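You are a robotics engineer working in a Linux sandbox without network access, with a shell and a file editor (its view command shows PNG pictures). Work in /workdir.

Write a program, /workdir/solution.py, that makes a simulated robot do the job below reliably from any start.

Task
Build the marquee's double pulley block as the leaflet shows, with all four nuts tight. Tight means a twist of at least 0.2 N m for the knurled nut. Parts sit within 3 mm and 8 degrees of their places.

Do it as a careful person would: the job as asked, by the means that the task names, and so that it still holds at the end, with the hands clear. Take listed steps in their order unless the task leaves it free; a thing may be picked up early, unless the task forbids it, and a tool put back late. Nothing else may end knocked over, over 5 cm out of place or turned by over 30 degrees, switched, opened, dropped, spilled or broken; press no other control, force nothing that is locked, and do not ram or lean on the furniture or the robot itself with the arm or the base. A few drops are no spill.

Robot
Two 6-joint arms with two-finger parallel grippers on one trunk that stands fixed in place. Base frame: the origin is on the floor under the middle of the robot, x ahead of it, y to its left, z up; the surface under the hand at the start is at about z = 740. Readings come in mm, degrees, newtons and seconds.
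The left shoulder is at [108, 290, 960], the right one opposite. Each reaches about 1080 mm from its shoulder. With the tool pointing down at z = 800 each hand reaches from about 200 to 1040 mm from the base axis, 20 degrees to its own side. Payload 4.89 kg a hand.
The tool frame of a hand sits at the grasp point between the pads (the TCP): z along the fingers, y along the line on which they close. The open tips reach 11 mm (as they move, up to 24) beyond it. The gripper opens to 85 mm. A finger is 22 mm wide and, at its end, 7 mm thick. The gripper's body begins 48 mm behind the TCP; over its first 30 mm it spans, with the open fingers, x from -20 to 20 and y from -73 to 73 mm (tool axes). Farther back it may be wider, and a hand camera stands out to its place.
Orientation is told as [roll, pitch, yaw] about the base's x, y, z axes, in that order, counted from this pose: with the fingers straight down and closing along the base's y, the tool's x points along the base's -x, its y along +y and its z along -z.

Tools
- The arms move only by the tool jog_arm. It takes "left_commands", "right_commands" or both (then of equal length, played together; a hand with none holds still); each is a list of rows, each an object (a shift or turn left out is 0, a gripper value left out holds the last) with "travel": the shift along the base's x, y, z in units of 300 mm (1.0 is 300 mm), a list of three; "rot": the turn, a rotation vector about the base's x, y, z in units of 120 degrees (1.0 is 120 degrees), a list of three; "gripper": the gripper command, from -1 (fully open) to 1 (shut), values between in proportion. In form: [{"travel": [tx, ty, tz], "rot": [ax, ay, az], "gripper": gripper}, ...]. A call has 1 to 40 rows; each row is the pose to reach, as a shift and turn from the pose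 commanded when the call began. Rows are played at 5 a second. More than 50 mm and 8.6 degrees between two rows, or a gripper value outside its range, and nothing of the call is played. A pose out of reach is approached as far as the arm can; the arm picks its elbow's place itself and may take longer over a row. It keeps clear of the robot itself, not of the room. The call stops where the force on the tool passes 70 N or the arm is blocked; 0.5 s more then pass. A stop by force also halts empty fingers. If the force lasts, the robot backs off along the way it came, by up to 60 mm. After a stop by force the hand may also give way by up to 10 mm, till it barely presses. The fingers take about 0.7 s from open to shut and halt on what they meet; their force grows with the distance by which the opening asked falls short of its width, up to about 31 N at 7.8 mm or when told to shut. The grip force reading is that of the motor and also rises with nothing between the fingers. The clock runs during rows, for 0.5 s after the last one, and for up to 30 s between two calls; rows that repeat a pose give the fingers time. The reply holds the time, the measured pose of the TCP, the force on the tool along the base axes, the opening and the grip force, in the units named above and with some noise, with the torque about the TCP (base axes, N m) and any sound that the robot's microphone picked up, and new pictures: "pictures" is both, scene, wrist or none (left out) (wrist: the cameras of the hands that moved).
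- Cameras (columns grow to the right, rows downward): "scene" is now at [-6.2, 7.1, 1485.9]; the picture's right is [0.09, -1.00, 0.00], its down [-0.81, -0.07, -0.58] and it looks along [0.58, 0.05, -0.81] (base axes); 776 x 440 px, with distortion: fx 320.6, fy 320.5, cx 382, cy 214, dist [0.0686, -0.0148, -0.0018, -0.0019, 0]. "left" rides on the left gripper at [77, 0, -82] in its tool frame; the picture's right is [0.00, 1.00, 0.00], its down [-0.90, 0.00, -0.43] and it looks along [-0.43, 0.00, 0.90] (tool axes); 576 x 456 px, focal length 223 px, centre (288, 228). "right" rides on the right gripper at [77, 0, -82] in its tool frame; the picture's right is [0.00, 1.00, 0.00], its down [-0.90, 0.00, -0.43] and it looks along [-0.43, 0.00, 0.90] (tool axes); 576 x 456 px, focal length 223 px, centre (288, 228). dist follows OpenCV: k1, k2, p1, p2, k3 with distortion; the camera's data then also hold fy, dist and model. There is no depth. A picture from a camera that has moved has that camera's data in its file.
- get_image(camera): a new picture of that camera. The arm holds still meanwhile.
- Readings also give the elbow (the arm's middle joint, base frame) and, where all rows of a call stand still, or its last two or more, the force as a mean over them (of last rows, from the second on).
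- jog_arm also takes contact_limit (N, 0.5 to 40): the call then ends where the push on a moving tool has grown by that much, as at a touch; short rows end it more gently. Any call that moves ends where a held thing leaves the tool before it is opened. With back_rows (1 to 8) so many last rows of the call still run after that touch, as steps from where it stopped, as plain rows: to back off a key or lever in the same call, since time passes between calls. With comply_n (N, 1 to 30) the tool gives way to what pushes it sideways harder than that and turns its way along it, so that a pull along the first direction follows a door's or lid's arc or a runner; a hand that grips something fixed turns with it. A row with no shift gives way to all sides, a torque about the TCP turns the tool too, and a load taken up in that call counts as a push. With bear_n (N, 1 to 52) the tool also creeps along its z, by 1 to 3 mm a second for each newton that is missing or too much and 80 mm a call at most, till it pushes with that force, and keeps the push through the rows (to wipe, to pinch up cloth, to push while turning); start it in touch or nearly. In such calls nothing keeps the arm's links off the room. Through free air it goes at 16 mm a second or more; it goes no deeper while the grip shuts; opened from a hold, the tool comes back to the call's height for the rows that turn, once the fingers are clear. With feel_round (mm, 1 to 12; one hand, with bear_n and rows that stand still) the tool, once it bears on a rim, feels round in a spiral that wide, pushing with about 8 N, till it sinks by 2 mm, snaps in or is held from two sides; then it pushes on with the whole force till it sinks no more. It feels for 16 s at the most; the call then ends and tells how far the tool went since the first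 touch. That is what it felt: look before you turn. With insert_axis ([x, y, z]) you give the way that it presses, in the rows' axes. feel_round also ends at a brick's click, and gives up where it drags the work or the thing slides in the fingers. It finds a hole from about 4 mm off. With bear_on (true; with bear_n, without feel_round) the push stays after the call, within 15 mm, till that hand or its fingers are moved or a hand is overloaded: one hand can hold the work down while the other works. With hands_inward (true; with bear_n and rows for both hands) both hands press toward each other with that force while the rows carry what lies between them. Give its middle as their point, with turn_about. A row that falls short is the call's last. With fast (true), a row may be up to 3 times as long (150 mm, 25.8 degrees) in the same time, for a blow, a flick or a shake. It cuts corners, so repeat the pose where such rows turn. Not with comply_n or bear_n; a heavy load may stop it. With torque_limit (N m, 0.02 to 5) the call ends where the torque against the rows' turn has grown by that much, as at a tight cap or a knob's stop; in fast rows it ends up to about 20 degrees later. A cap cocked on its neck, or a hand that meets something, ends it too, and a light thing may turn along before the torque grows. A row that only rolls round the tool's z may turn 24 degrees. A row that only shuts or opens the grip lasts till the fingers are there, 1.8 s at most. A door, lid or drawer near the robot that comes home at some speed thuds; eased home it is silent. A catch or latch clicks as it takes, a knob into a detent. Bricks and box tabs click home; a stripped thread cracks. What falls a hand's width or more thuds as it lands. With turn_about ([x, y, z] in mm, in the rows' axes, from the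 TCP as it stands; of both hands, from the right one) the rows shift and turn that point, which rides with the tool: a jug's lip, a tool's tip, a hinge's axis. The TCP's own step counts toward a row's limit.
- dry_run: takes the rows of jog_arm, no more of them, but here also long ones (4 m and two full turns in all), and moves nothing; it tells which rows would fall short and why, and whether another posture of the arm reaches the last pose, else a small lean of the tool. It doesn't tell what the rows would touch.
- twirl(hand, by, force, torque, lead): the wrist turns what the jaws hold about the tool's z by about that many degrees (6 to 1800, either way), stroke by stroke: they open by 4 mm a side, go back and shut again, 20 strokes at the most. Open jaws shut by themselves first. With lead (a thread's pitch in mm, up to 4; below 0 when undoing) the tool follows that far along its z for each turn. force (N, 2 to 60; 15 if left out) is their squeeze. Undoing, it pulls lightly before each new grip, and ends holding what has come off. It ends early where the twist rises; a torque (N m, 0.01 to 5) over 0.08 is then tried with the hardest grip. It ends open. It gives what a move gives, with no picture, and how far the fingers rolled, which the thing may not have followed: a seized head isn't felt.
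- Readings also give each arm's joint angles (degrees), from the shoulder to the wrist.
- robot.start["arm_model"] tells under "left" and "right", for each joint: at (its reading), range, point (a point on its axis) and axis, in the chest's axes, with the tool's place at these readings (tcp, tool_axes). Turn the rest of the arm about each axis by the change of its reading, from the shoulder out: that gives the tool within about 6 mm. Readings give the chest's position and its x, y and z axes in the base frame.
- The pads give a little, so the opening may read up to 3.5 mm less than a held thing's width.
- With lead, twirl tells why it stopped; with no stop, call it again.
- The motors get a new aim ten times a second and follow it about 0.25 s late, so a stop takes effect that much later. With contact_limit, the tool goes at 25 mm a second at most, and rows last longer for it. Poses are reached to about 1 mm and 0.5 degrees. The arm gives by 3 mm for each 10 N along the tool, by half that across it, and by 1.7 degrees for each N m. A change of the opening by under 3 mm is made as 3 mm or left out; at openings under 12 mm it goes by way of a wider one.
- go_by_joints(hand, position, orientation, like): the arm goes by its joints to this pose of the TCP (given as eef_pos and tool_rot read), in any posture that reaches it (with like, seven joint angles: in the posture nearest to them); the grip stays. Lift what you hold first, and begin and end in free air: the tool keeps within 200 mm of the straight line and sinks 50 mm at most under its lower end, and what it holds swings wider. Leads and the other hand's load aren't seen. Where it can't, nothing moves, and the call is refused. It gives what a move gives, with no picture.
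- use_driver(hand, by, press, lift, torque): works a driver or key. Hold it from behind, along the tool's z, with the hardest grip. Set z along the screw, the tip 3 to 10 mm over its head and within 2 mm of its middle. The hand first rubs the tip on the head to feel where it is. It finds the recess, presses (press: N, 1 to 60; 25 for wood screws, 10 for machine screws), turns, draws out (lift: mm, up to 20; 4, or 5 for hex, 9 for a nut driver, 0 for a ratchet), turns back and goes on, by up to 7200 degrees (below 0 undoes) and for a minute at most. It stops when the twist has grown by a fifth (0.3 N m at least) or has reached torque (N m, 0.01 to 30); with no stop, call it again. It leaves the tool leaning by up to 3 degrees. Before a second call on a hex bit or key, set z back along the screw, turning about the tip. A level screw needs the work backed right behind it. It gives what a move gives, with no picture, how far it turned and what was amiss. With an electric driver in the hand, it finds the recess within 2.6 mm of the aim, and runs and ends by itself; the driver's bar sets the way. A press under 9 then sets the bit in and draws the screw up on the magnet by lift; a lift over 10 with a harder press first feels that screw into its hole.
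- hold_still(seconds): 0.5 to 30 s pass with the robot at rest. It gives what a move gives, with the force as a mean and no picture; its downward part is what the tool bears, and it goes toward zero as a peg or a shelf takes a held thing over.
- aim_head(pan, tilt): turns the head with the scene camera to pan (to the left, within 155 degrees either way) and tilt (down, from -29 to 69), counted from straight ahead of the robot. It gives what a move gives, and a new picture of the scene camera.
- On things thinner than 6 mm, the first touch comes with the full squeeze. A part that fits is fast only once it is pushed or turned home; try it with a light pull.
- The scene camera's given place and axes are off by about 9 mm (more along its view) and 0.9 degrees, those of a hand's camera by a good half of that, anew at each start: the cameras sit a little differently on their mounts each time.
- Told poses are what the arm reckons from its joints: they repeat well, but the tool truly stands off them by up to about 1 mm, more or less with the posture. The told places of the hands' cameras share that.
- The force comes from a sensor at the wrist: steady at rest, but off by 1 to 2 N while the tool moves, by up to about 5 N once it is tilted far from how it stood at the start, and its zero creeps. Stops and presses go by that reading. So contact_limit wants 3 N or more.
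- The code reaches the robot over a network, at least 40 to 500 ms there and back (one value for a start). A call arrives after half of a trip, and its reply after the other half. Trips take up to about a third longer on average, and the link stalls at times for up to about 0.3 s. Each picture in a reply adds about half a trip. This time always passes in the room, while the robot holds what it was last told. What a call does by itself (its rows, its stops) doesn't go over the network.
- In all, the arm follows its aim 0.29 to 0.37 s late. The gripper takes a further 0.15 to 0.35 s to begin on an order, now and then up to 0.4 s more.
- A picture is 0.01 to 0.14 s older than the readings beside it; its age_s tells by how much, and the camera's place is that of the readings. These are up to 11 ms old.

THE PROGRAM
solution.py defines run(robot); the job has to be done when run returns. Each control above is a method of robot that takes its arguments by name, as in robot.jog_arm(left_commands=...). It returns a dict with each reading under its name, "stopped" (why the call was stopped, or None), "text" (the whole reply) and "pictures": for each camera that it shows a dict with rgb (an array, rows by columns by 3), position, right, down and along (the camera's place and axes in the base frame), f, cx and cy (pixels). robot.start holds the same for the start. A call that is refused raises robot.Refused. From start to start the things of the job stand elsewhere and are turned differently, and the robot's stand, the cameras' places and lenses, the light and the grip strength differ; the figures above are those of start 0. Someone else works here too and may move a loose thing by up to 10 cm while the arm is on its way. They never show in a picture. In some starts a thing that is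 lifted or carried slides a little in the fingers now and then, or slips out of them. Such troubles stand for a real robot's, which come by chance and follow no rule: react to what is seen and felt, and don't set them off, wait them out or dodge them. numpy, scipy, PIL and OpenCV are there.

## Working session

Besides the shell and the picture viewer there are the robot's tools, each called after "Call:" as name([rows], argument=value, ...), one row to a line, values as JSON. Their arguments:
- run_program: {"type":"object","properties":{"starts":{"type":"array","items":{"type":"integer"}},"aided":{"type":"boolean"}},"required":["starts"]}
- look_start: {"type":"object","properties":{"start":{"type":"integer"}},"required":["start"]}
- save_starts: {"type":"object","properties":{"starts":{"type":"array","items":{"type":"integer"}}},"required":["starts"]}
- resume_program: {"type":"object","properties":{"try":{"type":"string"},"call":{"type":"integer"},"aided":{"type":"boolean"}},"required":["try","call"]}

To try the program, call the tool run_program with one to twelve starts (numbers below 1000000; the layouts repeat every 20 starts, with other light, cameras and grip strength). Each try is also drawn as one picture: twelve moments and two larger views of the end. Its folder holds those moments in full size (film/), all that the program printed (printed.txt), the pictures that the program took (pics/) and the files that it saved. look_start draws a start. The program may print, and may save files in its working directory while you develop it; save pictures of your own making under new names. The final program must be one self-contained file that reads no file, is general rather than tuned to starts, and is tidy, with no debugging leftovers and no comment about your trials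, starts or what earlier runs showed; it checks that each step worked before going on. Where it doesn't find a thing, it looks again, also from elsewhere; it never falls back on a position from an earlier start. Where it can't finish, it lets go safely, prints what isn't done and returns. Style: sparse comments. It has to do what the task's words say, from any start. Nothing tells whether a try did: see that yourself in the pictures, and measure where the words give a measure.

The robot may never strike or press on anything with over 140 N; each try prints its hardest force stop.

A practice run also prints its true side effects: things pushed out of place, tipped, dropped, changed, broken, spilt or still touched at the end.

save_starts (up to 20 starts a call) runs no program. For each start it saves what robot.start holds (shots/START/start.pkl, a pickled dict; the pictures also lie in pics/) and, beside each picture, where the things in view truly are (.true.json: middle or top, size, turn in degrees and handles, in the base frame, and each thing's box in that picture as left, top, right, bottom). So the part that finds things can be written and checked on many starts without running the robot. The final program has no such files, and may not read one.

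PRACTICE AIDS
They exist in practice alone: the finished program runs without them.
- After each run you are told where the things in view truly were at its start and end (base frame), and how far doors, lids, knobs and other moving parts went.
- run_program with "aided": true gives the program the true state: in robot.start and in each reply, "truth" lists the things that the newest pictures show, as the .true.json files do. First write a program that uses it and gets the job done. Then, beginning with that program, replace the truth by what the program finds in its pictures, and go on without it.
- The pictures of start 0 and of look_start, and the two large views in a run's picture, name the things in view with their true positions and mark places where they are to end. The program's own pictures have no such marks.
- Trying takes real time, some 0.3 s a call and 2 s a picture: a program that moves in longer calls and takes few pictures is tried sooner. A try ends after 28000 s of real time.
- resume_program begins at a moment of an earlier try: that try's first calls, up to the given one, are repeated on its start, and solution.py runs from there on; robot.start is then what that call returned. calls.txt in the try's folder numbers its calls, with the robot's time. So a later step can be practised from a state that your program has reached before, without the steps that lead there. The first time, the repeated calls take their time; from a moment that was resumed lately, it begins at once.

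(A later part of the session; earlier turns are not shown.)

```bash
cd /workdir && ls && wc -l src/*.py && cat mk.py rec.py ed.py && cat src/e_arm.py
```

```text
__pycache__
cal004.pkl
cfg.json
dev.py
ed.py
exp.py
exp2.py
geo.py
lg
mk.py
mont.py
off.py
pics
rec.py
runs
shots
solution.py
src
src_bak1
src_bak2
st.py
start0
sv.py
t1.py
t10.py
t11.py
t2.py
t3.py
t4.py
t5.py
t6.py
t7.py
t8.py
t9.py
tg.py
tr.py
  263 src/a_shapes.py
  192 src/b_view.py
  169 src/c_find.py
  144 src/d_bench.py
  118 src/e_arm.py
  531 src/f_build.py
 1417 total
import glob,sys
s=''.join(open(f).read() for f in sorted(glob.glob('/workdir/src/*.py')))
if 'final' in sys.argv:s=''.join(l for l in s.splitlines(True) if '# DEV' not in l)
else:s=s.replace('\nTABLE_Z =',"\nimport sys; sys.path.insert(0, '/workdir')\nfrom rec import Rec, log\n\nTABLE_Z =",1)
open('/workdir/solution.py','w').write(s);compile(s,'s','exec')
# dev only: logs every call of the robot
import pickle,time,numpy as np,cv2
LOG=open('log.txt','a',buffering=1)
np.set_printoptions(suppress=True,precision=2,linewidth=200)
def log(*a):print(*[round(float(x),2) if isinstance(x,(float,np.floating)) else x for x in a],file=LOG)
def dump(b):
    n=b.bench;T=lambda t:t and (t.kind.name,t.pose)
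    return dict(arms={a.name:(a.mount,a.table,T(a.held)) for a in b.arms},loose=[T(t) for t in n.loose],block=n.block and (n.block.pose,[T(p) for p in n.block.parts]),rack=n.rack and n.rack.pose,leaflet=n.leaflet and (n.leaflet.pose,n.leaflet.half_width),bare=np.packbits(n.floor.bare))
class Rec:
    def __init__(s,robot,n=0):
        s._r=robot;s.start=robot.start;s.Refused=robot.Refused;s.n=n;s.t0=time.time();s.f=open('calls.pkl','wb');s.b=None
    def watch(s,b):s.b=b
    def resume(s,G):
        import json
        cfg=json.load(open('/workdir/cfg.json'))
        if 'steps' in cfg:del G['STEPS'][cfg['steps']:]
        if 'try' not in cfg:return
        f=open('/workdir/runs/'+cfg['try']+'/calls.pkl','rb')
        while True:
            c=pickle.load(f)
            if c[0]>cfg['call'] and 'state' in c[3]:break
        st=c[3]['state'];s.n=cfg['call'];K={k.name:k for k in G.values() if isinstance(k,G['Kind'])};T=lambda t:t and G['Thing'](K[t[0]],t[1]);b=s.b.bench
        b.loose=[T(t) for t in st['loose']];b.block=G['Block'](st['block'][0]);b.block.parts=[T(t) for t in st['block'][1]]
        b.rack=G['Boxes'](st['rack'],G['REST']);b.leaflet=G['Leaflet'](*st['leaflet']);b.floor.bare=np.unpackbits(st['bare'])[:b.floor.bare.size].reshape(b.floor.bare.shape)>0
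        for a in s.b.arms:a.mount,a.table,h=st['arms'][a.name];a.held=T(h)
        del G['STEPS'][:len(b.block.parts)]
        pickle.dump((s.n,'start',{},{k:v for k,v in s.start.items() if k!='pictures'}),s.f)
        return lambda:exec(cfg.get('do',''),dict(G,builder=s.b))
    def stock(s):
        n=s.b.bench
        log('STOCK',{k:sum(t.kind.name==k for t in n.loose) for k in sorted({t.kind.name for t in n.loose})},'leaflet',n.leaflet and (n.leaflet.pose[:2,3],n.leaflet.pose[1,0].round(2),round(n.leaflet.half_width)))
        im=np.dstack([n.floor.white*120,n.floor.bare*120,n.floor.bare*0]).astype(np.uint8)
        for t in n.solids():
            for h in(3,18):im[t.distance(n.floor.grid+(0,0,h))<0,2]=255
        cv2.imwrite('floor.png',im[::-1,::-1])
    def __getattr__(s,name):
        def call(**kw):
            s.n+=1
            try:r=getattr(s._r,name)(**kw)
            except s.Refused as e:log(f'  #{s.n} REFUSED',name,e);raise
            d={k:v for k,v in r.items() if k!='pictures'}
            if name=='get_image' and s.b:d['state']=dump(s.b)
            pickle.dump((s.n,name,kw,d),s.f);s.f.flush()
            if name=='get_image':log(f'  #{s.n} pic',kw['camera'],*[(t['name'][:7],t['centre'],t['yaw']) for t in r.get('truth',[]) if t['name'][:4] in('knur','bolt') and t['centre'][2]>770]);return r
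            if name=='dry_run':log(f'  #{s.n} dry',r['text']);return r
            h='left' if 'left_commands' in kw or kw.get('hand')=='left' else 'right'
            rows=kw.get(h+'_commands');o={k[:4]:v for k,v in kw.items() if 'commands' not in k and k!='hand'}
            extra=[l for l in r['text'].split('\n') if not l.startswith(('time','left_','right_','left joints','right joints','chest','head','truth','stopped'))]
            c=lambda v:','.join(f'{x:g}' for x in np.round(v,2))
            log(f"  #{s.n} {r.get('time'):.0f}s/{time.time()-s.t0:.0f} {name[:3]} {h[0]}",len(rows) if rows else '',c(np.round(np.array(rows[-1].get('travel',[0,0,0]))*300,1)) if rows else '',o or '','->',c(r[h+'_eef_pos']),c(r[h+'_tool_rot']),'F',c(r.get(h+'_mean force',r[h+'_contact_force'])),'M',c(r[h+'_moment']),'w',r[h+'_grip_width'],round(r[h+'_gripper_force']),(r['stopped'] or '').replace('the force on the tool changed by as much as was asked','CONTACT').split('; the commanded')[0],extra or '')
            return r
        return call
def sub(f,a,b):
    f='/workdir/src/'+[x for x in __import__('os').listdir('/workdir/src') if x[0]==f][0]
    s=open(f).read();assert s.count(a)==1,(f,a,s.count(a));open(f,'w').write(s.replace(a,b))
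def span(f,a,b,new):
    """replace from a up to (not including) b"""
    f='/workdir/src/'+[x for x in __import__('os').listdir('/workdir/src') if x[0]==f][0]
    s=open(f).read();assert s.count(a)==1,(f,a,s.count(a));i=s.index(a);j=s.index(b,i+1) if b else len(s);open(f,'w').write(s[:i]+new+s[j:])
# ---------------------------------------------------------------- arms

class Trouble(Exception):
    """A step didn't work out."""


class Arm:
    def __init__(self, robot, name):
        self.robot, self.name = robot, name
        self.side = 1 if name == "left" else -1
        self.shoulder = np.array([60.0, 420.0 * self.side])
        self.home = frame((400, 520 * self.side, 1020)) @ DOWN
        self.mount, self.table = np.eye(4), TABLE_Z
        self.held, self.bearing = None, False
        self.note(robot.start)
        self.aim = self.pose

    def note(self, reply):
        roll, pitch, yaw = reply[self.name + "_tool_rot"]
        self.pose = frame(reply[self.name + "_eef_pos"], yaw, pitch, roll) @ DOWN
        self.force = np.array(reply.get(self.name + "_mean force", reply[self.name + "_contact_force"]), float)
        self.moment = np.array(reply[self.name + "_moment"], float)
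        self.width = reply[self.name + "_grip_width"]
        self.squeezing = reply[self.name + "_gripper_force"] > 2
        self.stopped = reply["stopped"]
        return reply

    def stretch(self, point):
        return np.linalg.norm(point[..., :2] - self.shoulder, axis=-1)

    def reaches(self, point, spare=0.0):
        return (self.stretch(point) > 265 + spare) & (self.stretch(point) < 880 - spare)

    def within_reach(self, pose):
        out, pose = self.stretch(pose[:3, 3]), pose.copy()
        pose[:2, 3] = self.shoulder + (pose[:2, 3] - self.shoulder) * np.clip(out, 270, 875) / out
        return pose

    def easy_yaw(self, point):
        """The yaw at which the wrist stands in the middle of its range."""
        dx, dy = point[:2] - self.shoulder
        return np.degrees(np.arctan2(dy, dx) + self.side * np.arcsin(min(1.0, 133 / np.hypot(dx, dy))))

    def twist(self, pose):
        return wrap(yaw_of(pose) - self.easy_yaw(pose[:3, 3]))

    def twisted(self, point, twist):
        return frame(point, self.easy_yaw(point) + twist) @ DOWN

    def jog(self, steps, width=None, **options):
        """Plays rows of a shift and a turn from the aim, and keeps track of where that leaves the aim."""
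        rows = [{"travel": (step[:3] / 300).tolist(), "rot": (step[3:] / 120).tolist()} for step in steps]
        if width is not None:
            rows[0]["gripper"] = float(np.clip(1 - width / 42.5, -1, 1))
        self.note(self.robot.jog_arm(**{self.name + "_commands": rows}, **options))
        goal = nudge(np.r_[0, 0, 0, steps[-1][3:]]) @ self.aim
        goal[:3, 3] = self.aim[:3, 3] + steps[-1][:3]
        off = as_step(inverse(goal) @ self.pose)
        loaded = np.linalg.norm(self.force) > 3.5 and np.linalg.norm(off[:3]) < 15 and not self.stopped
        self.aim = goal if loaded else goal @ nudge(off * np.where(abs(off) > 1.3, 1.0, 0.25))

    def go(self, *poses, width=None, stride=45.0, rest=2, **options):
        """Moves in straight lines through the poses, then stands for rest rows."""
        path, last = [], self.aim
        for pose in poses:
            shift = pose[:3, 3] - last[:3, 3]
            turn = as_step(pose @ inverse(last))[3:]
            count = max(1, int(np.ceil(max(np.linalg.norm(shift) / stride, np.linalg.norm(turn) / 7.8))))
            for part in np.arange(1, count + 1) / count:
                between = nudge(np.r_[0, 0, 0, part * turn]) @ last
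                between[:3, 3] = last[:3, 3] + part * shift
                path.append(between)
            last = pose
        while path:
            piece, path = path[:22], path[22:]
            piece += [last] * (0 if path else rest)
            steps = [np.r_[(pose - self.aim)[:3, 3], as_step(pose @ inverse(self.aim))[3:]] for pose in piece]
            self.jog(steps, width, **options)
            if self.stopped:
                return

    def grip(self, width):
        self.jog([np.zeros(6)] * 3, width)

    def roll(self, angle, width, sink=0.0, step=24.0, **options):
        """Sets the grip, then turns clockwise about the vertical while sinking. Gives the angle reached."""
        before = self.twist(self.pose)
        parts = np.linspace(0, 1, int(np.ceil(abs(angle) / step)) + 1)
        self.jog([part * np.array([0, 0, -sink, 0, 0, -angle]) for part in [*parts, 1]], width, fast=step > 8, **options)
        return before - self.twist(self.pose)

    def travel(self, goal, height, **options):
        """Goes up to a height, across, with the wrist turning within its range, and to the goal."""
        start, end = self.aim[:3, 3], goal[:3, 3]
        yaws = [self.easy_yaw(pose[:3, 3]) + self.twist(pose) for pose in (self.aim, goal)]
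        start, end = np.r_[start[:2], max(height, start[2])], np.r_[end[:2], max(height, end[2])]
        way = [raised(self.aim, start[2] - self.aim[2, 3])] * bool(start[2] > self.aim[2, 3] + 1)
        count = int(max(abs(yaws[1] - yaws[0]) / 90, np.linalg.norm(end - start) / 180)) + 1
        for part in np.arange(1, count) / count:
            way.append(self.within_reach(frame(start + part * (end - start), np.interp(part, (0, 1), yaws)) @ DOWN))
        way += [raised(goal, end[2] - goal[2, 3])] * bool(end[2] > goal[2, 3] + 1)
        self.go(*way, goal, **options)
        if np.linalg.norm((goal - self.pose)[:3, 3]) > 12:
            raise Trouble(f"the {self.name} hand was stopped on its way ({self.stopped})")

    def lower(self, goal, limit, stride=5.0):
        """Goes on to the goal unless the hand meets something. Gives the distance that is left."""
        left = np.inf
        while True:
            self.go(goal, stride=stride, contact_limit=limit)
            before, left = left, np.linalg.norm((goal - self.pose)[:3, 3])
            if not self.stopped or left < 1.2 or left > before - 0.7:
                return left

    def look(self):
        return View(self, self.robot.get_image(camera=self.name)["pictures"][self.name])
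```

```bash
cd /workdir && cat src/f_build.py
```

```text
# ---------------------------------------------------------------- the job

# part, bolt, height of its foot over that of the block
STEPS = [(SLEEVE, 1, 12.0), (SLEEVE, 2, 12.0),
         (LARGE, 1, 12.0), (SMALL, 2, 12.0), (SPACER, 0, 12.0), (SPACER, 3, 12.0), (PLATE, 1, 28.7),
         (LARGE, 1, 32.7), (SMALL, 2, 32.7), (SPACER, 0, 32.7), (SPACER, 3, 32.7), (CHEEK, 1, 49.4),
         (NUT, 1, 61.4), (NUT, 2, 61.4), (NUT, 0, 61.4), (NUT, 3, 61.4)]
SLEEVE_TOP = 48.2
PITCH, TORQUE, PROOF = 1.25, 0.32, 0.25
NUT_OPEN = 35.0
CRUISE = TABLE_Z + 130
PECKS = [(0, 0), (-1, 0), (1, 0), (0, 1), (0, -1), (-1.3, 1.3), (1.3, -1.3), (1.3, 1.3), (-1.3, -1.3), (-2.2, 0), (2.2, 0)]


def grip_width(kind, x=0.0):
    """The opening with the 22 mm wide pads centred at x."""
    return 2 * kind.half_width(np.clip(0.0, x - 11, x + 11))


def grips_on(kind, spare=0.0):
    """Tool poses in the part's frame; spare is the free height under the part."""
    if kind.round:
        z = tip_reach(grip_width(kind)) + max(2.5, kind.height - 16)
        return [frame((0, 0, z), yaw) @ DOWN for yaw in range(0, 360, 10)]
    tips = max(1.2 - spare, kind.height - 10)
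    places = (0, -8, 8, 25, 40) if kind is PLATE else (8, 0, -8, 25, 40)
    return [frame((x, 0, tip_reach(grip_width(kind, x)) + tips), yaw) @ DOWN for x in places for yaw in (0, 180)]


class Builder:
    def __init__(self, robot):
        self.robot, self.bench = robot, Bench()
        self.arms = [Arm(robot, "left"), Arm(robot, "right")]
        self.lost_at, self.tried_on, self.tight = None, None, []

    def park(self, arm):
        if np.linalg.norm((arm.pose - arm.home)[:3, 3]) > 15:
            arm.travel(arm.home, CRUISE + 20)

    def move(self, arm, goal, **options):
        for other in self.arms:
            if other is not arm and not other.bearing:
                self.park(other)
        arm.travel(goal, CRUISE, **options)

    def look_from(self, arm, at, yaw=0.0, pitch=0.0):
        pose = arm.within_reach(frame(at, yaw, pitch) @ DOWN)
        leaflet = self.bench.leaflet
        while leaflet and leaflet.distance(carry(pose, hand_points(85))).min() < 20:
            pose = frame(-20 * leaflet.pose[:3, 0]) @ pose
        self.move(arm, pose, width=None if arm.held else 85)
        return arm.look()

    # -------- looking round

    def survey(self, arm):
        bench, side = self.bench, arm.side
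        views = [self.look_from(arm, (x, y * side, TABLE_Z + 190), pitch=pitch)
                 for x, y, pitch in ((380, 360, 12), (620, 330, -20), (620, 60, -20), (380, 80, 12))]
        for view in views:
            bench.floor.add(view)
        bench.leaflet = bench.floor.leaflet()
        sightings = [(view, thing) for view in views for thing in spot_all(view)]
        if not sightings:
            raise Trouble("no parts are to be seen")
        x, y = np.median([thing.pose[:2, 3] for _, thing in sightings], 0)
        at = np.array([np.clip(x, 420, 560), side * np.clip(side * y, 0, 300), TABLE_Z + 160])
        for turn in (-100, 0, 100):
            views.append(self.look_from(arm, at, arm.easy_yaw(at) + turn))
            sightings += [(views[-1], thing) for thing in spot_all(views[-1])]
        things = calibrate(arm, views, sightings)
        log("CAL", arm.name, as_step(arm.mount), arm.table, len(things))  # DEV
        return views, things

    def take_stock(self):
        bench = self.bench
        surveys = [self.survey(arm) for arm in self.arms[::-1]]
        views = [view for own, _ in surveys for view in own]
        bench.floor = Floor()
        for view in views:
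            bench.floor.add(view)
        bench.leaflet = bench.floor.leaflet()
        things = [thing for _, own in surveys for thing in own]
        for thing in sorted(things, key=lambda t: (t.kind is not BASE, t.kind.round, -t.score)):
            bench.enter(thing)
        for view in views:
            bench.update(view)
        if not bench.block and not self.search(lambda: bench.block):
            raise Trouble("the bolted cheek isn't to be seen")

    def search(self, found, near=None):
        """Looks round a point, or all over the table, until found() holds. Tells whether it does."""
        if near is None:
            spots = [(x, y) for i, y in enumerate(range(-480, 600, 150)) for x in (330, 500, 670)[::(-1) ** i]]
        else:
            spots = near[:2] + np.array([(30, 0), (30, 110), (30, -110), (140, 0), (-70, 0)])
        for spot in spots:
            at = np.r_[spot, TABLE_Z + 150]
            arm = min(self.arms, key=lambda a: abs(a.stretch(at) - 450) - 150 * (apart(a.pose, a.home) > 15))
            self.bench.update(self.look_from(arm, at))
            if found():
                return True
        return False

    # -------- planning

    def rate(self, arm, tool, width, solids):
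        """How good a pose of the hand is: its clearance in mm, up to 8, less a little for strain."""
        if not arm.reaches(tool[:3, 3]) or abs(arm.twist(tool)) > 160:
            return -np.inf
        strain = abs(arm.twist(tool)) / 100 + max(0.0, abs(arm.stretch(tool[:3, 3]) - 560) - 230) / 30
        return clearance(tool, width, solids, 8.0) - strain

    def ratings(self, arm, kind, pose, grips, solids):
        return np.array([self.rate(arm, pose @ grip, grip_width(kind, grip[0, 3]) + 10, solids)
                         - 0.3 * (i // 2) * (not kind.round) for i, grip in enumerate(grips)])

    def plan(self, thing, goal, arms):
        """The best (rating, arm, grip) to take a thing and bring it to the goal."""
        kind, plans = thing.kind, []
        for arm in arms:
            grips = grips_on(kind, thing.pose[2, 3] - arm.table)
            taking = self.ratings(arm, kind, thing.pose, grips, self.bench.solids(but=thing))
            laying = self.ratings(arm, kind, goal, grips, self.bench.solids(but=thing))
            laying = laying.max() if kind.round else laying
            both = np.minimum(taking, laying) + 0.2 * (taking + laying)
            plans.append((both.max(), arm, grips[both.argmax()]))
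        return max(plans, key=lambda p: p[0])

    def uncover(self, kind):
        """Seeks a part: round where one was lost, under the drilled cheek if that lies askew, then all over."""
        bench = self.bench
        if self.lost_at is not None and self.search(lambda: bench.all_of(kind), self.lost_at):
            return
        for cheek in bench.all_of(CHEEK):
            if tilt_of(cheek.pose) > 3:
                under = carry(cheek.pose, (26, 0, 0))
                self.shift(cheek, lambda pose: cheek.at(pose).distance(under) > 90)
                if self.search(lambda: bench.all_of(kind), under):
                    return
        if not self.search(lambda: bench.all_of(kind)):
            raise Trouble(f"no {kind.name} is to be seen")

    def choose(self, kind, goal):
        """The arm and the part to use. Hands a part over by way of the table, or clears it, where needed."""
        bench = self.bench
        for cleared in (False, False, True):
            if not bench.all_of(kind):
                self.uncover(kind)
            plans = [(*self.plan(thing, goal, self.arms), thing) for thing in bench.all_of(kind)]
            rating, arm, grip, thing = max(plans, key=lambda p: p[0] + (apart(p[1].pose, p[1].home) > 15))
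            log("plans", [(round(float(p[0]), 1), p[1].name, p[3].pose[:3, 3]) for p in plans])  # DEV
            in_way = [other for other in bench.loose if other is not thing
                      and clearance(thing.pose @ grip, grip_width(kind) + 6, [other], 1.0) < -1.5]
            if rating == -np.inf:
                self.shift(thing, lambda pose: self.plan(thing.at(pose), goal, self.arms)[0] > 0)
            elif in_way and not cleared:
                self.shift(in_way[0], lambda pose: True)
            else:
                return arm, thing
        raise Trouble(f"no hand can bring a {kind.name} to its place")

    # -------- taking

    def find_again(self, view, thing):
        kind, others = thing.kind, [s for s in self.bench.solids(but=thing) if s.distance(thing.pose[:3, 3]) < 90]
        if kind.round:
            foot = view.arm.table if thing.pose[2, 3] < TABLE_Z + 4 else thing.pose[2, 3]
            rough = match(view, kind, thing.pose[:2, 3], 8, foot, most=1)
            fit = refine((rough or [thing])[0], [view], STANDING, others, NARROW)
        else:
            fit = refine(thing, [view], LOOSE, ranges=WIDE)
        log("found", kind.name, as_step(fit.pose), fit.score, fit.share)  # DEV
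        if fit.score < 0.6 or fit.share < 0.4 or is_gone(view, fit):
            self.lost_at = thing.pose[:3, 3]
            self.bench.forget(thing)
            self.bench.update(view)
            raise Trouble(f"the {kind.name} is no longer where it was seen")
        thing.pose = fit.pose

    def take(self, arm, thing, goal):
        kind, bench = thing.kind, self.bench
        grip = self.plan(thing, goal, [arm])[2]
        over = frame((*(thing.pose @ grip)[:2, 3], CRUISE), yaw_of(thing.pose @ grip)) @ DOWN
        self.move(arm, over, width=min(85, grip_width(kind) + 30))
        view = arm.look()
        bench.update(view)
        self.find_again(view, thing)
        rating, _, grip = self.plan(thing, goal, [arm])
        width = grip_width(kind, grip[0, 3])
        back = frame((0, 0, -24))
        self.move(arm, thing.pose @ grip @ back, width=width + (10 if rating > 0 else 6))
        self.find_again(arm.look(), thing)
        grasp = thing.pose @ grip
        if apart(grasp @ back, arm.aim) > 1:
            arm.go(grasp @ back)
        if arm.lower(grasp, 6) > 2:
            raise Trouble(f"the fingers met something beside the {kind.name}")
        arm.grip(0)
        bench.forget(thing)
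        self.lost_at = thing.pose[:3, 3]
        if abs(arm.width - width + 0.3) > 2:
            raise Trouble(f"the fingers closed to {arm.width:.1f} mm on what should be a {kind.name}")
        arm.held = thing.at(inverse(arm.pose) @ thing.pose)
        self.measure_held(arm, [arm.look()], STANDING if kind.round else LOOSE)

    def measure_held(self, arm, views, freedom):
        fits = [refine(arm.held.at(view.tool @ arm.held.pose), [view], freedom) for view in views]
        steps = [as_step(inverse(view.tool @ arm.held.pose) @ fit.pose) for view, fit in zip(views, fits)]
        log("held", as_step(DOWN @ arm.held.pose), "+", *steps, "q", *[f.score for f in fits], fits[0].share)  # DEV
        if min(fit.score for fit in fits) < 0.45:
            raise Trouble(f"the {arm.held.kind.name} doesn't sit in the fingers as it should")
        arm.held.pose = arm.held.pose @ nudge(steps[-1])
        return np.linalg.norm(steps[-1][:3])

    def let_go(self, arm):
        if arm.squeezing:
            arm.grip(arm.width + 9)
        arm.held, arm.bearing = None, False
        if arm.aim[2, 3] < CRUISE:
            arm.go(raised(arm.aim, CRUISE - arm.aim[2, 3]), stride=30)

    def set_down(self, arm, suits=lambda pose: True):
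        """Puts the held part on the nearest free place of the table that suits."""
        bench, held = self.bench, arm.held
        height = BOLT_TOP + 25
        if arm.lower(raised(arm.aim, max(1.0, arm.table + height - (arm.aim @ held.pose)[2, 3])), 12) > 3:
            raise Trouble(f"the {held.kind.name} doesn't come up")
        for _ in range(3):
            now = arm.pose @ held.pose
            yaws = yaw_of(now) + np.array([0, 30, -30, 60, -60, 90, -90])
            places = bench.floor.free_places(held.kind, bench.solids(), now[:3, 3], yaws, 24)
            place = next((pose for pose in places if arm.reaches(pose[:3, 3], 20) and suits(pose)
                          and self.rate(arm, pose @ inverse(held.pose), round(arm.width) + 10, bench.solids()) > 3), None)
            if place is None:
                break
            tool = place @ inverse(held.pose)
            self.move(arm, raised(tool, height), stride=30)
            bench.update(arm.look())
            if min(s.distance(carry(place, held.kind.rims[:, :3] * (1, 1, 0.2))).min() for s in bench.solids()) > 12:
                arm.go(raised(tool, 30), stride=20)
                arm.lower(raised(tool, -4), 5, stride=3)
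                bench.loose.append(held.at(place))
                self.let_go(arm)
                return
        raise Trouble(f"there is no free place for the {held.kind.name}")

    def shift(self, thing, suits):
        rating, arm, _ = self.plan(thing, thing.pose, self.arms)
        if rating == -np.inf:
            raise Trouble(f"no hand reaches the {thing.kind.name}")
        self.take(arm, thing, thing.pose)
        self.set_down(arm, suits)

    def free_hands(self):
        for arm in sorted(self.arms, key=lambda a: a.bearing):
            if arm.held:
                arm.grip(0)
                self.lost_at = arm.pose[:3, 3]
            if arm.held and arm.width > 8:
                self.set_down(arm)
            if arm.bearing:
                self.park(self.arms[arm is self.arms[0]])
            self.let_go(arm)

    def attempt(self, step, *arguments):
        for tries_left in range(7, -1, -1):
            try:
                self.free_hands()
                return step(*arguments)
            except (Trouble, self.robot.Refused) as trouble:
                log("TROUBLE", trouble)  # DEV
                if not tries_left:
                    raise
                print(f"Trying again: {trouble}.")

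    # -------- fitting

    def find_block(self, arm, views, maybe=None):
        """Fits the block to the views. If it isn't there, seeks it from higher up, and the step must begin anew."""
        bench, before = self.bench, self.bench.block.pose
        if bench.locate_block(views, maybe):
            if apart(before, bench.block.pose) < 15 and abs(wrap(yaw_of(before) - yaw_of(bench.block.pose))) < 10:
                return
        else:
            middle = carry(before, (27, 0, 200))
            for step in ((40, 0, 0), (0, 120, 0), (0, -120, 0), (-80, 0, 0)):
                if bench.locate_block([self.look_from(arm, middle + step)], maybe):
                    break
        raise Trouble("the block isn't where it was")

    def gap_under(self, view, part):
        """How far over its seat a part sits on its bolt, or None if it isn't there."""
        block = self.bench.block
        seat = block.pose @ part.pose
        play = (1.0, 1.0, 3, 0.01, 0.01, 0.01) if part.kind in (LARGE, SMALL) else (0.01, 0.01, 3, 0.01, 0.01, 0.01)
        play = play if part.kind.round else (0.1, 0.1, 3, 1, 2, 0.3)
        for gaps in (np.arange(0, 10, 3), np.arange(12, BOLT_TOP + 2 - part.pose[2, 3], 3)):
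            fit = max((refine(part.at(raised(seat, gap)), [view], play, [block]) for gap in gaps), key=lambda f: f.score)
            log("GAP", as_step(inverse(seat) @ fit.pose), fit.score, fit.share)  # DEV
            if fit.score > 0.6 and fit.share > 0.4:
                return fit.pose[2, 3] - seat[2, 3]
        return None

    def thread_on(self, arm, part):
        """Brings the held part down over the bolts to its seat."""
        bench, kind = self.bench, part.kind
        seat, turn = part.pose[2, 3], np.eye(4)
        if kind.round:
            turns = [frame(yaw=yaw) for yaw in range(0, 360, 10)]
            tools = [bench.block.pose @ part.pose @ t @ inverse(arm.held.pose) for t in turns]
            middle = carry(bench.block.pose, (27, 0, 0))
            turn = turns[np.argmax([self.rate(arm, tool, arm.width + 10, bench.solids())
                                    - np.linalg.norm((carry(tool, CAMERA_AT) - middle)[:2]) / 50 for tool in tools])]

        def tool_at(height, shift=(0, 0)):
            pose = bench.block.pose @ raised(part.pose, height - seat) @ turn @ inverse(arm.held.pose)
            return pose @ frame((*shift, 0))

        self.tried_on = part
        self.move(arm, tool_at(BOLT_TOP + 25, (0, 0 if kind.round else 70)), stride=30)
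        views = []
        for side in (0,) if kind.round else (70, -70):
            arm.go(arm.within_reach(tool_at(BOLT_TOP + (8 if kind.round else 12), (0, side))), stride=25)
            views.append(arm.look())
        if self.measure_held(arm, views, STANDING if kind.round else LOOSE) > 1.0 and kind.round:
            raise Trouble(f"the {kind.name} slid in the fingers")
        self.find_block(arm, views)
        arm.go(tool_at(BOLT_TOP + 8), tool_at(BOLT_TOP + 2.5), stride=20)
        shift = self.pass_rim(arm, tool_at, BOLT_TOP)
        if kind in (LARGE, SMALL, PLATE):
            if arm.lower(tool_at(SLEEVE_TOP + 2.5, shift), 7) > 2:
                raise Trouble(f"the {kind.name} stuck on the way down")
            shift = self.pass_rim(arm, tool_at, SLEEVE_TOP, shift)
        left = arm.lower(tool_at(BOLT_TOP - 8 if kind is NUT else seat, shift), 7)
        log("SEAT", kind.name, left)  # DEV
        if left > 2:
            raise Trouble(f"the {kind.name} stuck on the way down")

    def pass_rim(self, arm, tool_at, height, centre=(0, 0)):
        """Tries round a centre till the held part slips over a rim at this height. Gives the shift that did it."""
        free = arm.force[2]
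        for i, shift in enumerate(np.add(PECKS, centre)):
            if i:
                arm.go(raised(arm.aim, 6), tool_at(height + 2.5, shift), stride=3)
            arm.go(tool_at(height - 3.5, shift), stride=1.5)
            log("PROBE", arm.held.kind.name, height, shift, arm.force[2] - free, as_step(inverse(arm.aim) @ arm.pose))  # DEV
            if arm.force[2] - free < 3.5:
                return shift
        raise Trouble(f"the {arm.held.kind.name} didn't go on")

    def inspect(self, part):
        """Looks at a part's place on the block. Gives the arm that looked and the gap under the part."""
        at = np.r_[(self.bench.block.pose @ part.pose)[:2, 3], CRUISE]
        arm = max(self.arms, key=lambda a: (a.reaches(at), -np.linalg.norm(a.pose[:3, 3] - at)))
        for turn in (None, -50, 50):
            there = turn is None and np.linalg.norm(arm.pose[:3, 3] - at) < 45
            view = arm.look() if there else self.look_from(arm, at, arm.easy_yaw(at) + (turn or 0))
            self.find_block(arm, [view], part)
            gap = self.gap_under(view, part)
            if gap is not None:
                break
        return arm, gap

    def fit(self, part):
        bench, kind = self.bench, part.kind
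        log("=====", kind.name, part.pose[:3, 3])  # DEV
        arm, gap = self.inspect(part) if self.tried_on is part else (None, None)
        self.tried_on = None if gap is None else part
        if gap is None or gap > (9 if kind is NUT else 3.5):
            goal = bench.block.pose @ part.pose
            arm, thing = self.choose(kind, goal) if gap is None else (arm, part.at(raised(goal, gap)))
            self.take(arm, thing, goal)
            self.thread_on(arm, part)
        if kind is NUT:
            self.run_down(arm, part)
        self.let_go(arm)
        gap = self.inspect(part)[1]
        if gap is None or gap > 3.5:
            raise Trouble(f"the {kind.name} isn't on its seat")
        bench.block.parts.append(part)

    # -------- nuts

    def nut_gap(self, arm, nut):
        view = arm.look()
        self.find_block(arm, [view])
        gap = self.gap_under(view, nut)
        if gap is None:
            raise Trouble("the nut isn't to be seen on its bolt")
        return gap

    def nut_grasp(self, nut, gap=0.0):
        return carry(self.bench.block.pose @ nut.pose, (0, 0, tip_reach(grip_width(NUT)) + 3 + max(gap, 0.0)))

    def stroke(self, arm, point, solids, longest):
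        """The twist to begin at and the length of the longest stroke that keeps the hand clear."""
        twists = np.arange(-150, 151, 10)
        room = [clearance(arm.twisted(point, twist), NUT_OPEN, solids, 40.0) for twist in twists]
        for count in range(longest // 10, 3, -1):
            windows = [(min(room[i - count:i + 1]) - abs(twists[i] - 5 * count) / 50, twists[i])
                       for i in range(count, len(twists))]
            if max(windows)[0] > 8:
                log("stroke", max(windows), count)  # DEV
                return max(windows)[1], 10 * count
        raise Trouble("there is no room to turn the nut")

    def run_down(self, arm, nut):
        """Spins the nut down, with a light grip, to its seat."""
        arm.grip(NUT_OPEN)
        arm.held = None
        for _ in range(4):
            gap = self.nut_gap(arm, nut)
            if gap < 1.0:
                return
            first, length = self.stroke(arm, self.nut_grasp(nut), self.bench.solids(but=self.bench.block), 290)
            gap = min(gap + 0.3, 7.4)
            while gap > 0.1:
                arm.roll(arm.twist(arm.aim) - first, NUT_OPEN)
                start = arm.twisted(self.nut_grasp(nut, gap), first)
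                if np.linalg.norm((start - arm.aim)[:3, 3]) > 0.7:
                    arm.lower(start, 6)
                sink = min(gap, length / 360 * PITCH)
                arm.roll(sink / PITCH * 360, grip_width(NUT) - 3, sink, torque_limit=0.12)
                gap = 0.0 if arm.stopped else gap - sink
            arm.grip(NUT_OPEN)
        raise Trouble("the nut doesn't run down")

    def square_up(self):
        """Lays the block crosswise and in the open, unless it lies so, where a hand can work on either end."""
        bench = self.bench

        def handy(pose):
            ends = sorted(carry(pose, [(BOLTS[0], 0, 0), (BOLTS[3], 0, 0)]), key=lambda end: -end[1])
            middle = np.mean(ends, 0)
            return (abs(abs(yaw_of(pose)) - 90) < 25 and abs(middle[1]) < 160
                    and all(arm.reaches(point, 50) for arm, end in zip(self.arms, ends) for point in (end, middle))
                    and (not bench.leaflet or bench.leaflet.distance(ends).min() > 80))

        if handy(bench.block.pose):
            return
        places = bench.floor.free_places(PLATE, bench.solids(but=bench.block), bench.block.pose[:3, 3],
                                         [np.copysign(90, yaw_of(bench.block.pose))], 25)
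        goal = next((pose for pose in places if all(handy(frame(step) @ pose) for step in ((15, 15, 0), (15, -15, 0)))), None)
        if goal is None:
            return
        grips = [raised(grip, 42) for grip in grips_on(CHEEK)[:2]]
        _, arm, grip = max(((sum(self.rate(arm, pose @ grip, 75, bench.solids(but=bench.block))
                                 for pose in (bench.block.pose, goal)), arm, grip)
                            for arm in self.arms for grip in grips), key=lambda way: way[0])
        self.move(arm, raised(bench.block.pose @ grip, 60), width=78)
        self.find_block(arm, [arm.look()])
        arm.go(raised(bench.block.pose @ grip, 30))
        if arm.lower(bench.block.pose @ grip, 6) > 2:
            raise Trouble("the fingers met something beside the block")
        arm.grip(0)
        arm.go(raised(arm.aim, 22), raised(goal @ grip, 22), stride=12)
        bench.block.pose = arm.pose @ inverse(grip)
        arm.lower(raised(arm.aim, arm.table - bench.block.pose[2, 3] - 1), 6, stride=3)
        arm.grip(78)
        self.let_go(arm)
        if not bench.locate_block([arm.look()]) or not handy(bench.block.pose):
            raise Trouble("the block didn't come to lie crosswise")

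    def hold_end(self, bolt):
        """Takes hold of the top cheek by an end bolt, leaning outward. Gives the arm that does."""
        bench, outward = self.bench, np.sign(BOLTS[bolt])
        arm = max(self.arms, key=lambda a: a.side * outward * bench.block.pose[1, 0])
        width = grip_width(CHEEK, BOLTS[bolt] - 2 * outward)
        grip = frame((BOLTS[bolt] - 5 * outward, 0, 48), 90 - 90 * outward, 45) @ DOWN @ frame((0, 0, -tip_reach(width)))
        self.move(arm, raised(bench.block.pose @ grip, 50), width=width + 16)
        self.find_block(arm, [arm.look()])
        arm.go(raised(bench.block.pose @ grip, 30))
        if arm.lower(bench.block.pose @ grip, 7) > 2:
            raise Trouble("the fingers met something beside the block")
        arm.grip(width - 6)
        arm.bearing = True
        if abs(arm.width - width) > 3.5:
            raise Trouble("the holding hand didn't get hold of the block")
        return arm

    def tighten(self, arm, nut, holder):
        solids = self.bench.solids(but=self.bench.block) + [Boxes(holder.pose, hand_boxes(holder.width))]
        first, length = self.stroke(arm, self.nut_grasp(nut), solids, 240)
        self.move(arm, arm.twisted(self.nut_grasp(nut, 20), first), width=NUT_OPEN)
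        self.nut_gap(arm, nut)
        if arm.lower(arm.twisted(self.nut_grasp(nut), first), 6) > 2:
            raise Trouble("the fingers met something beside the nut")
        for torque in (TORQUE,) * (600 // length) + (0.28, 0.28, PROOF, PROOF):
            arm.roll(length, 0, step=12, torque_limit=torque)
            firm = arm.stopped
            arm.roll(max(arm.twist(arm.aim) - first, -30 if firm else -length), NUT_OPEN)
            if firm:
                arm.roll(15, 0, step=2.5, torque_limit=PROOF)
                if arm.stopped and "torque" in arm.stopped:
                    self.let_go(arm)
                    return
                arm.roll(arm.twist(arm.aim) - first, NUT_OPEN)
        raise Trouble("a nut doesn't get tight")

    def tighten_half(self, held_bolt):
        """Tightens the two nuts that are the farthest from an end bolt, while the other hand holds that end."""
        nuts = [part for part in self.bench.block.parts if part.kind is NUT and part not in self.tight
                and abs(part.pose[0, 3] - BOLTS[held_bolt]) > 80]
        log("===== tighten", held_bolt)  # DEV
        self.square_up()
        holder = self.hold_end(held_bolt)
        for nut in nuts:
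            self.tighten(self.arms[holder is self.arms[0]], nut, holder)
            self.tight.append(nut)

    def build(self):
        self.attempt(self.take_stock)
        self.robot.stock()  # DEV
        for kind, bolt, seat in STEPS:
            self.attempt(self.fit, Thing(kind, frame((BOLTS[bolt], 0, seat))))
        if len(self.bench.block.parts) < 16: return  # DEV
        for held_bolt in (3, 0):
            self.attempt(self.tighten_half, held_bolt)


def run(robot):
    robot = Rec(robot)  # DEV
    builder = Builder(robot)
    robot.watch(builder)  # DEV
    builder.take_stock = robot.resume(globals()) or builder.take_stock  # DEV
    try:
        builder.build()
    except (Trouble, robot.Refused) as trouble:
        print(f"Stopped: {trouble}.")
    builder.attempt(lambda: [builder.park(arm) for arm in builder.arms])
```

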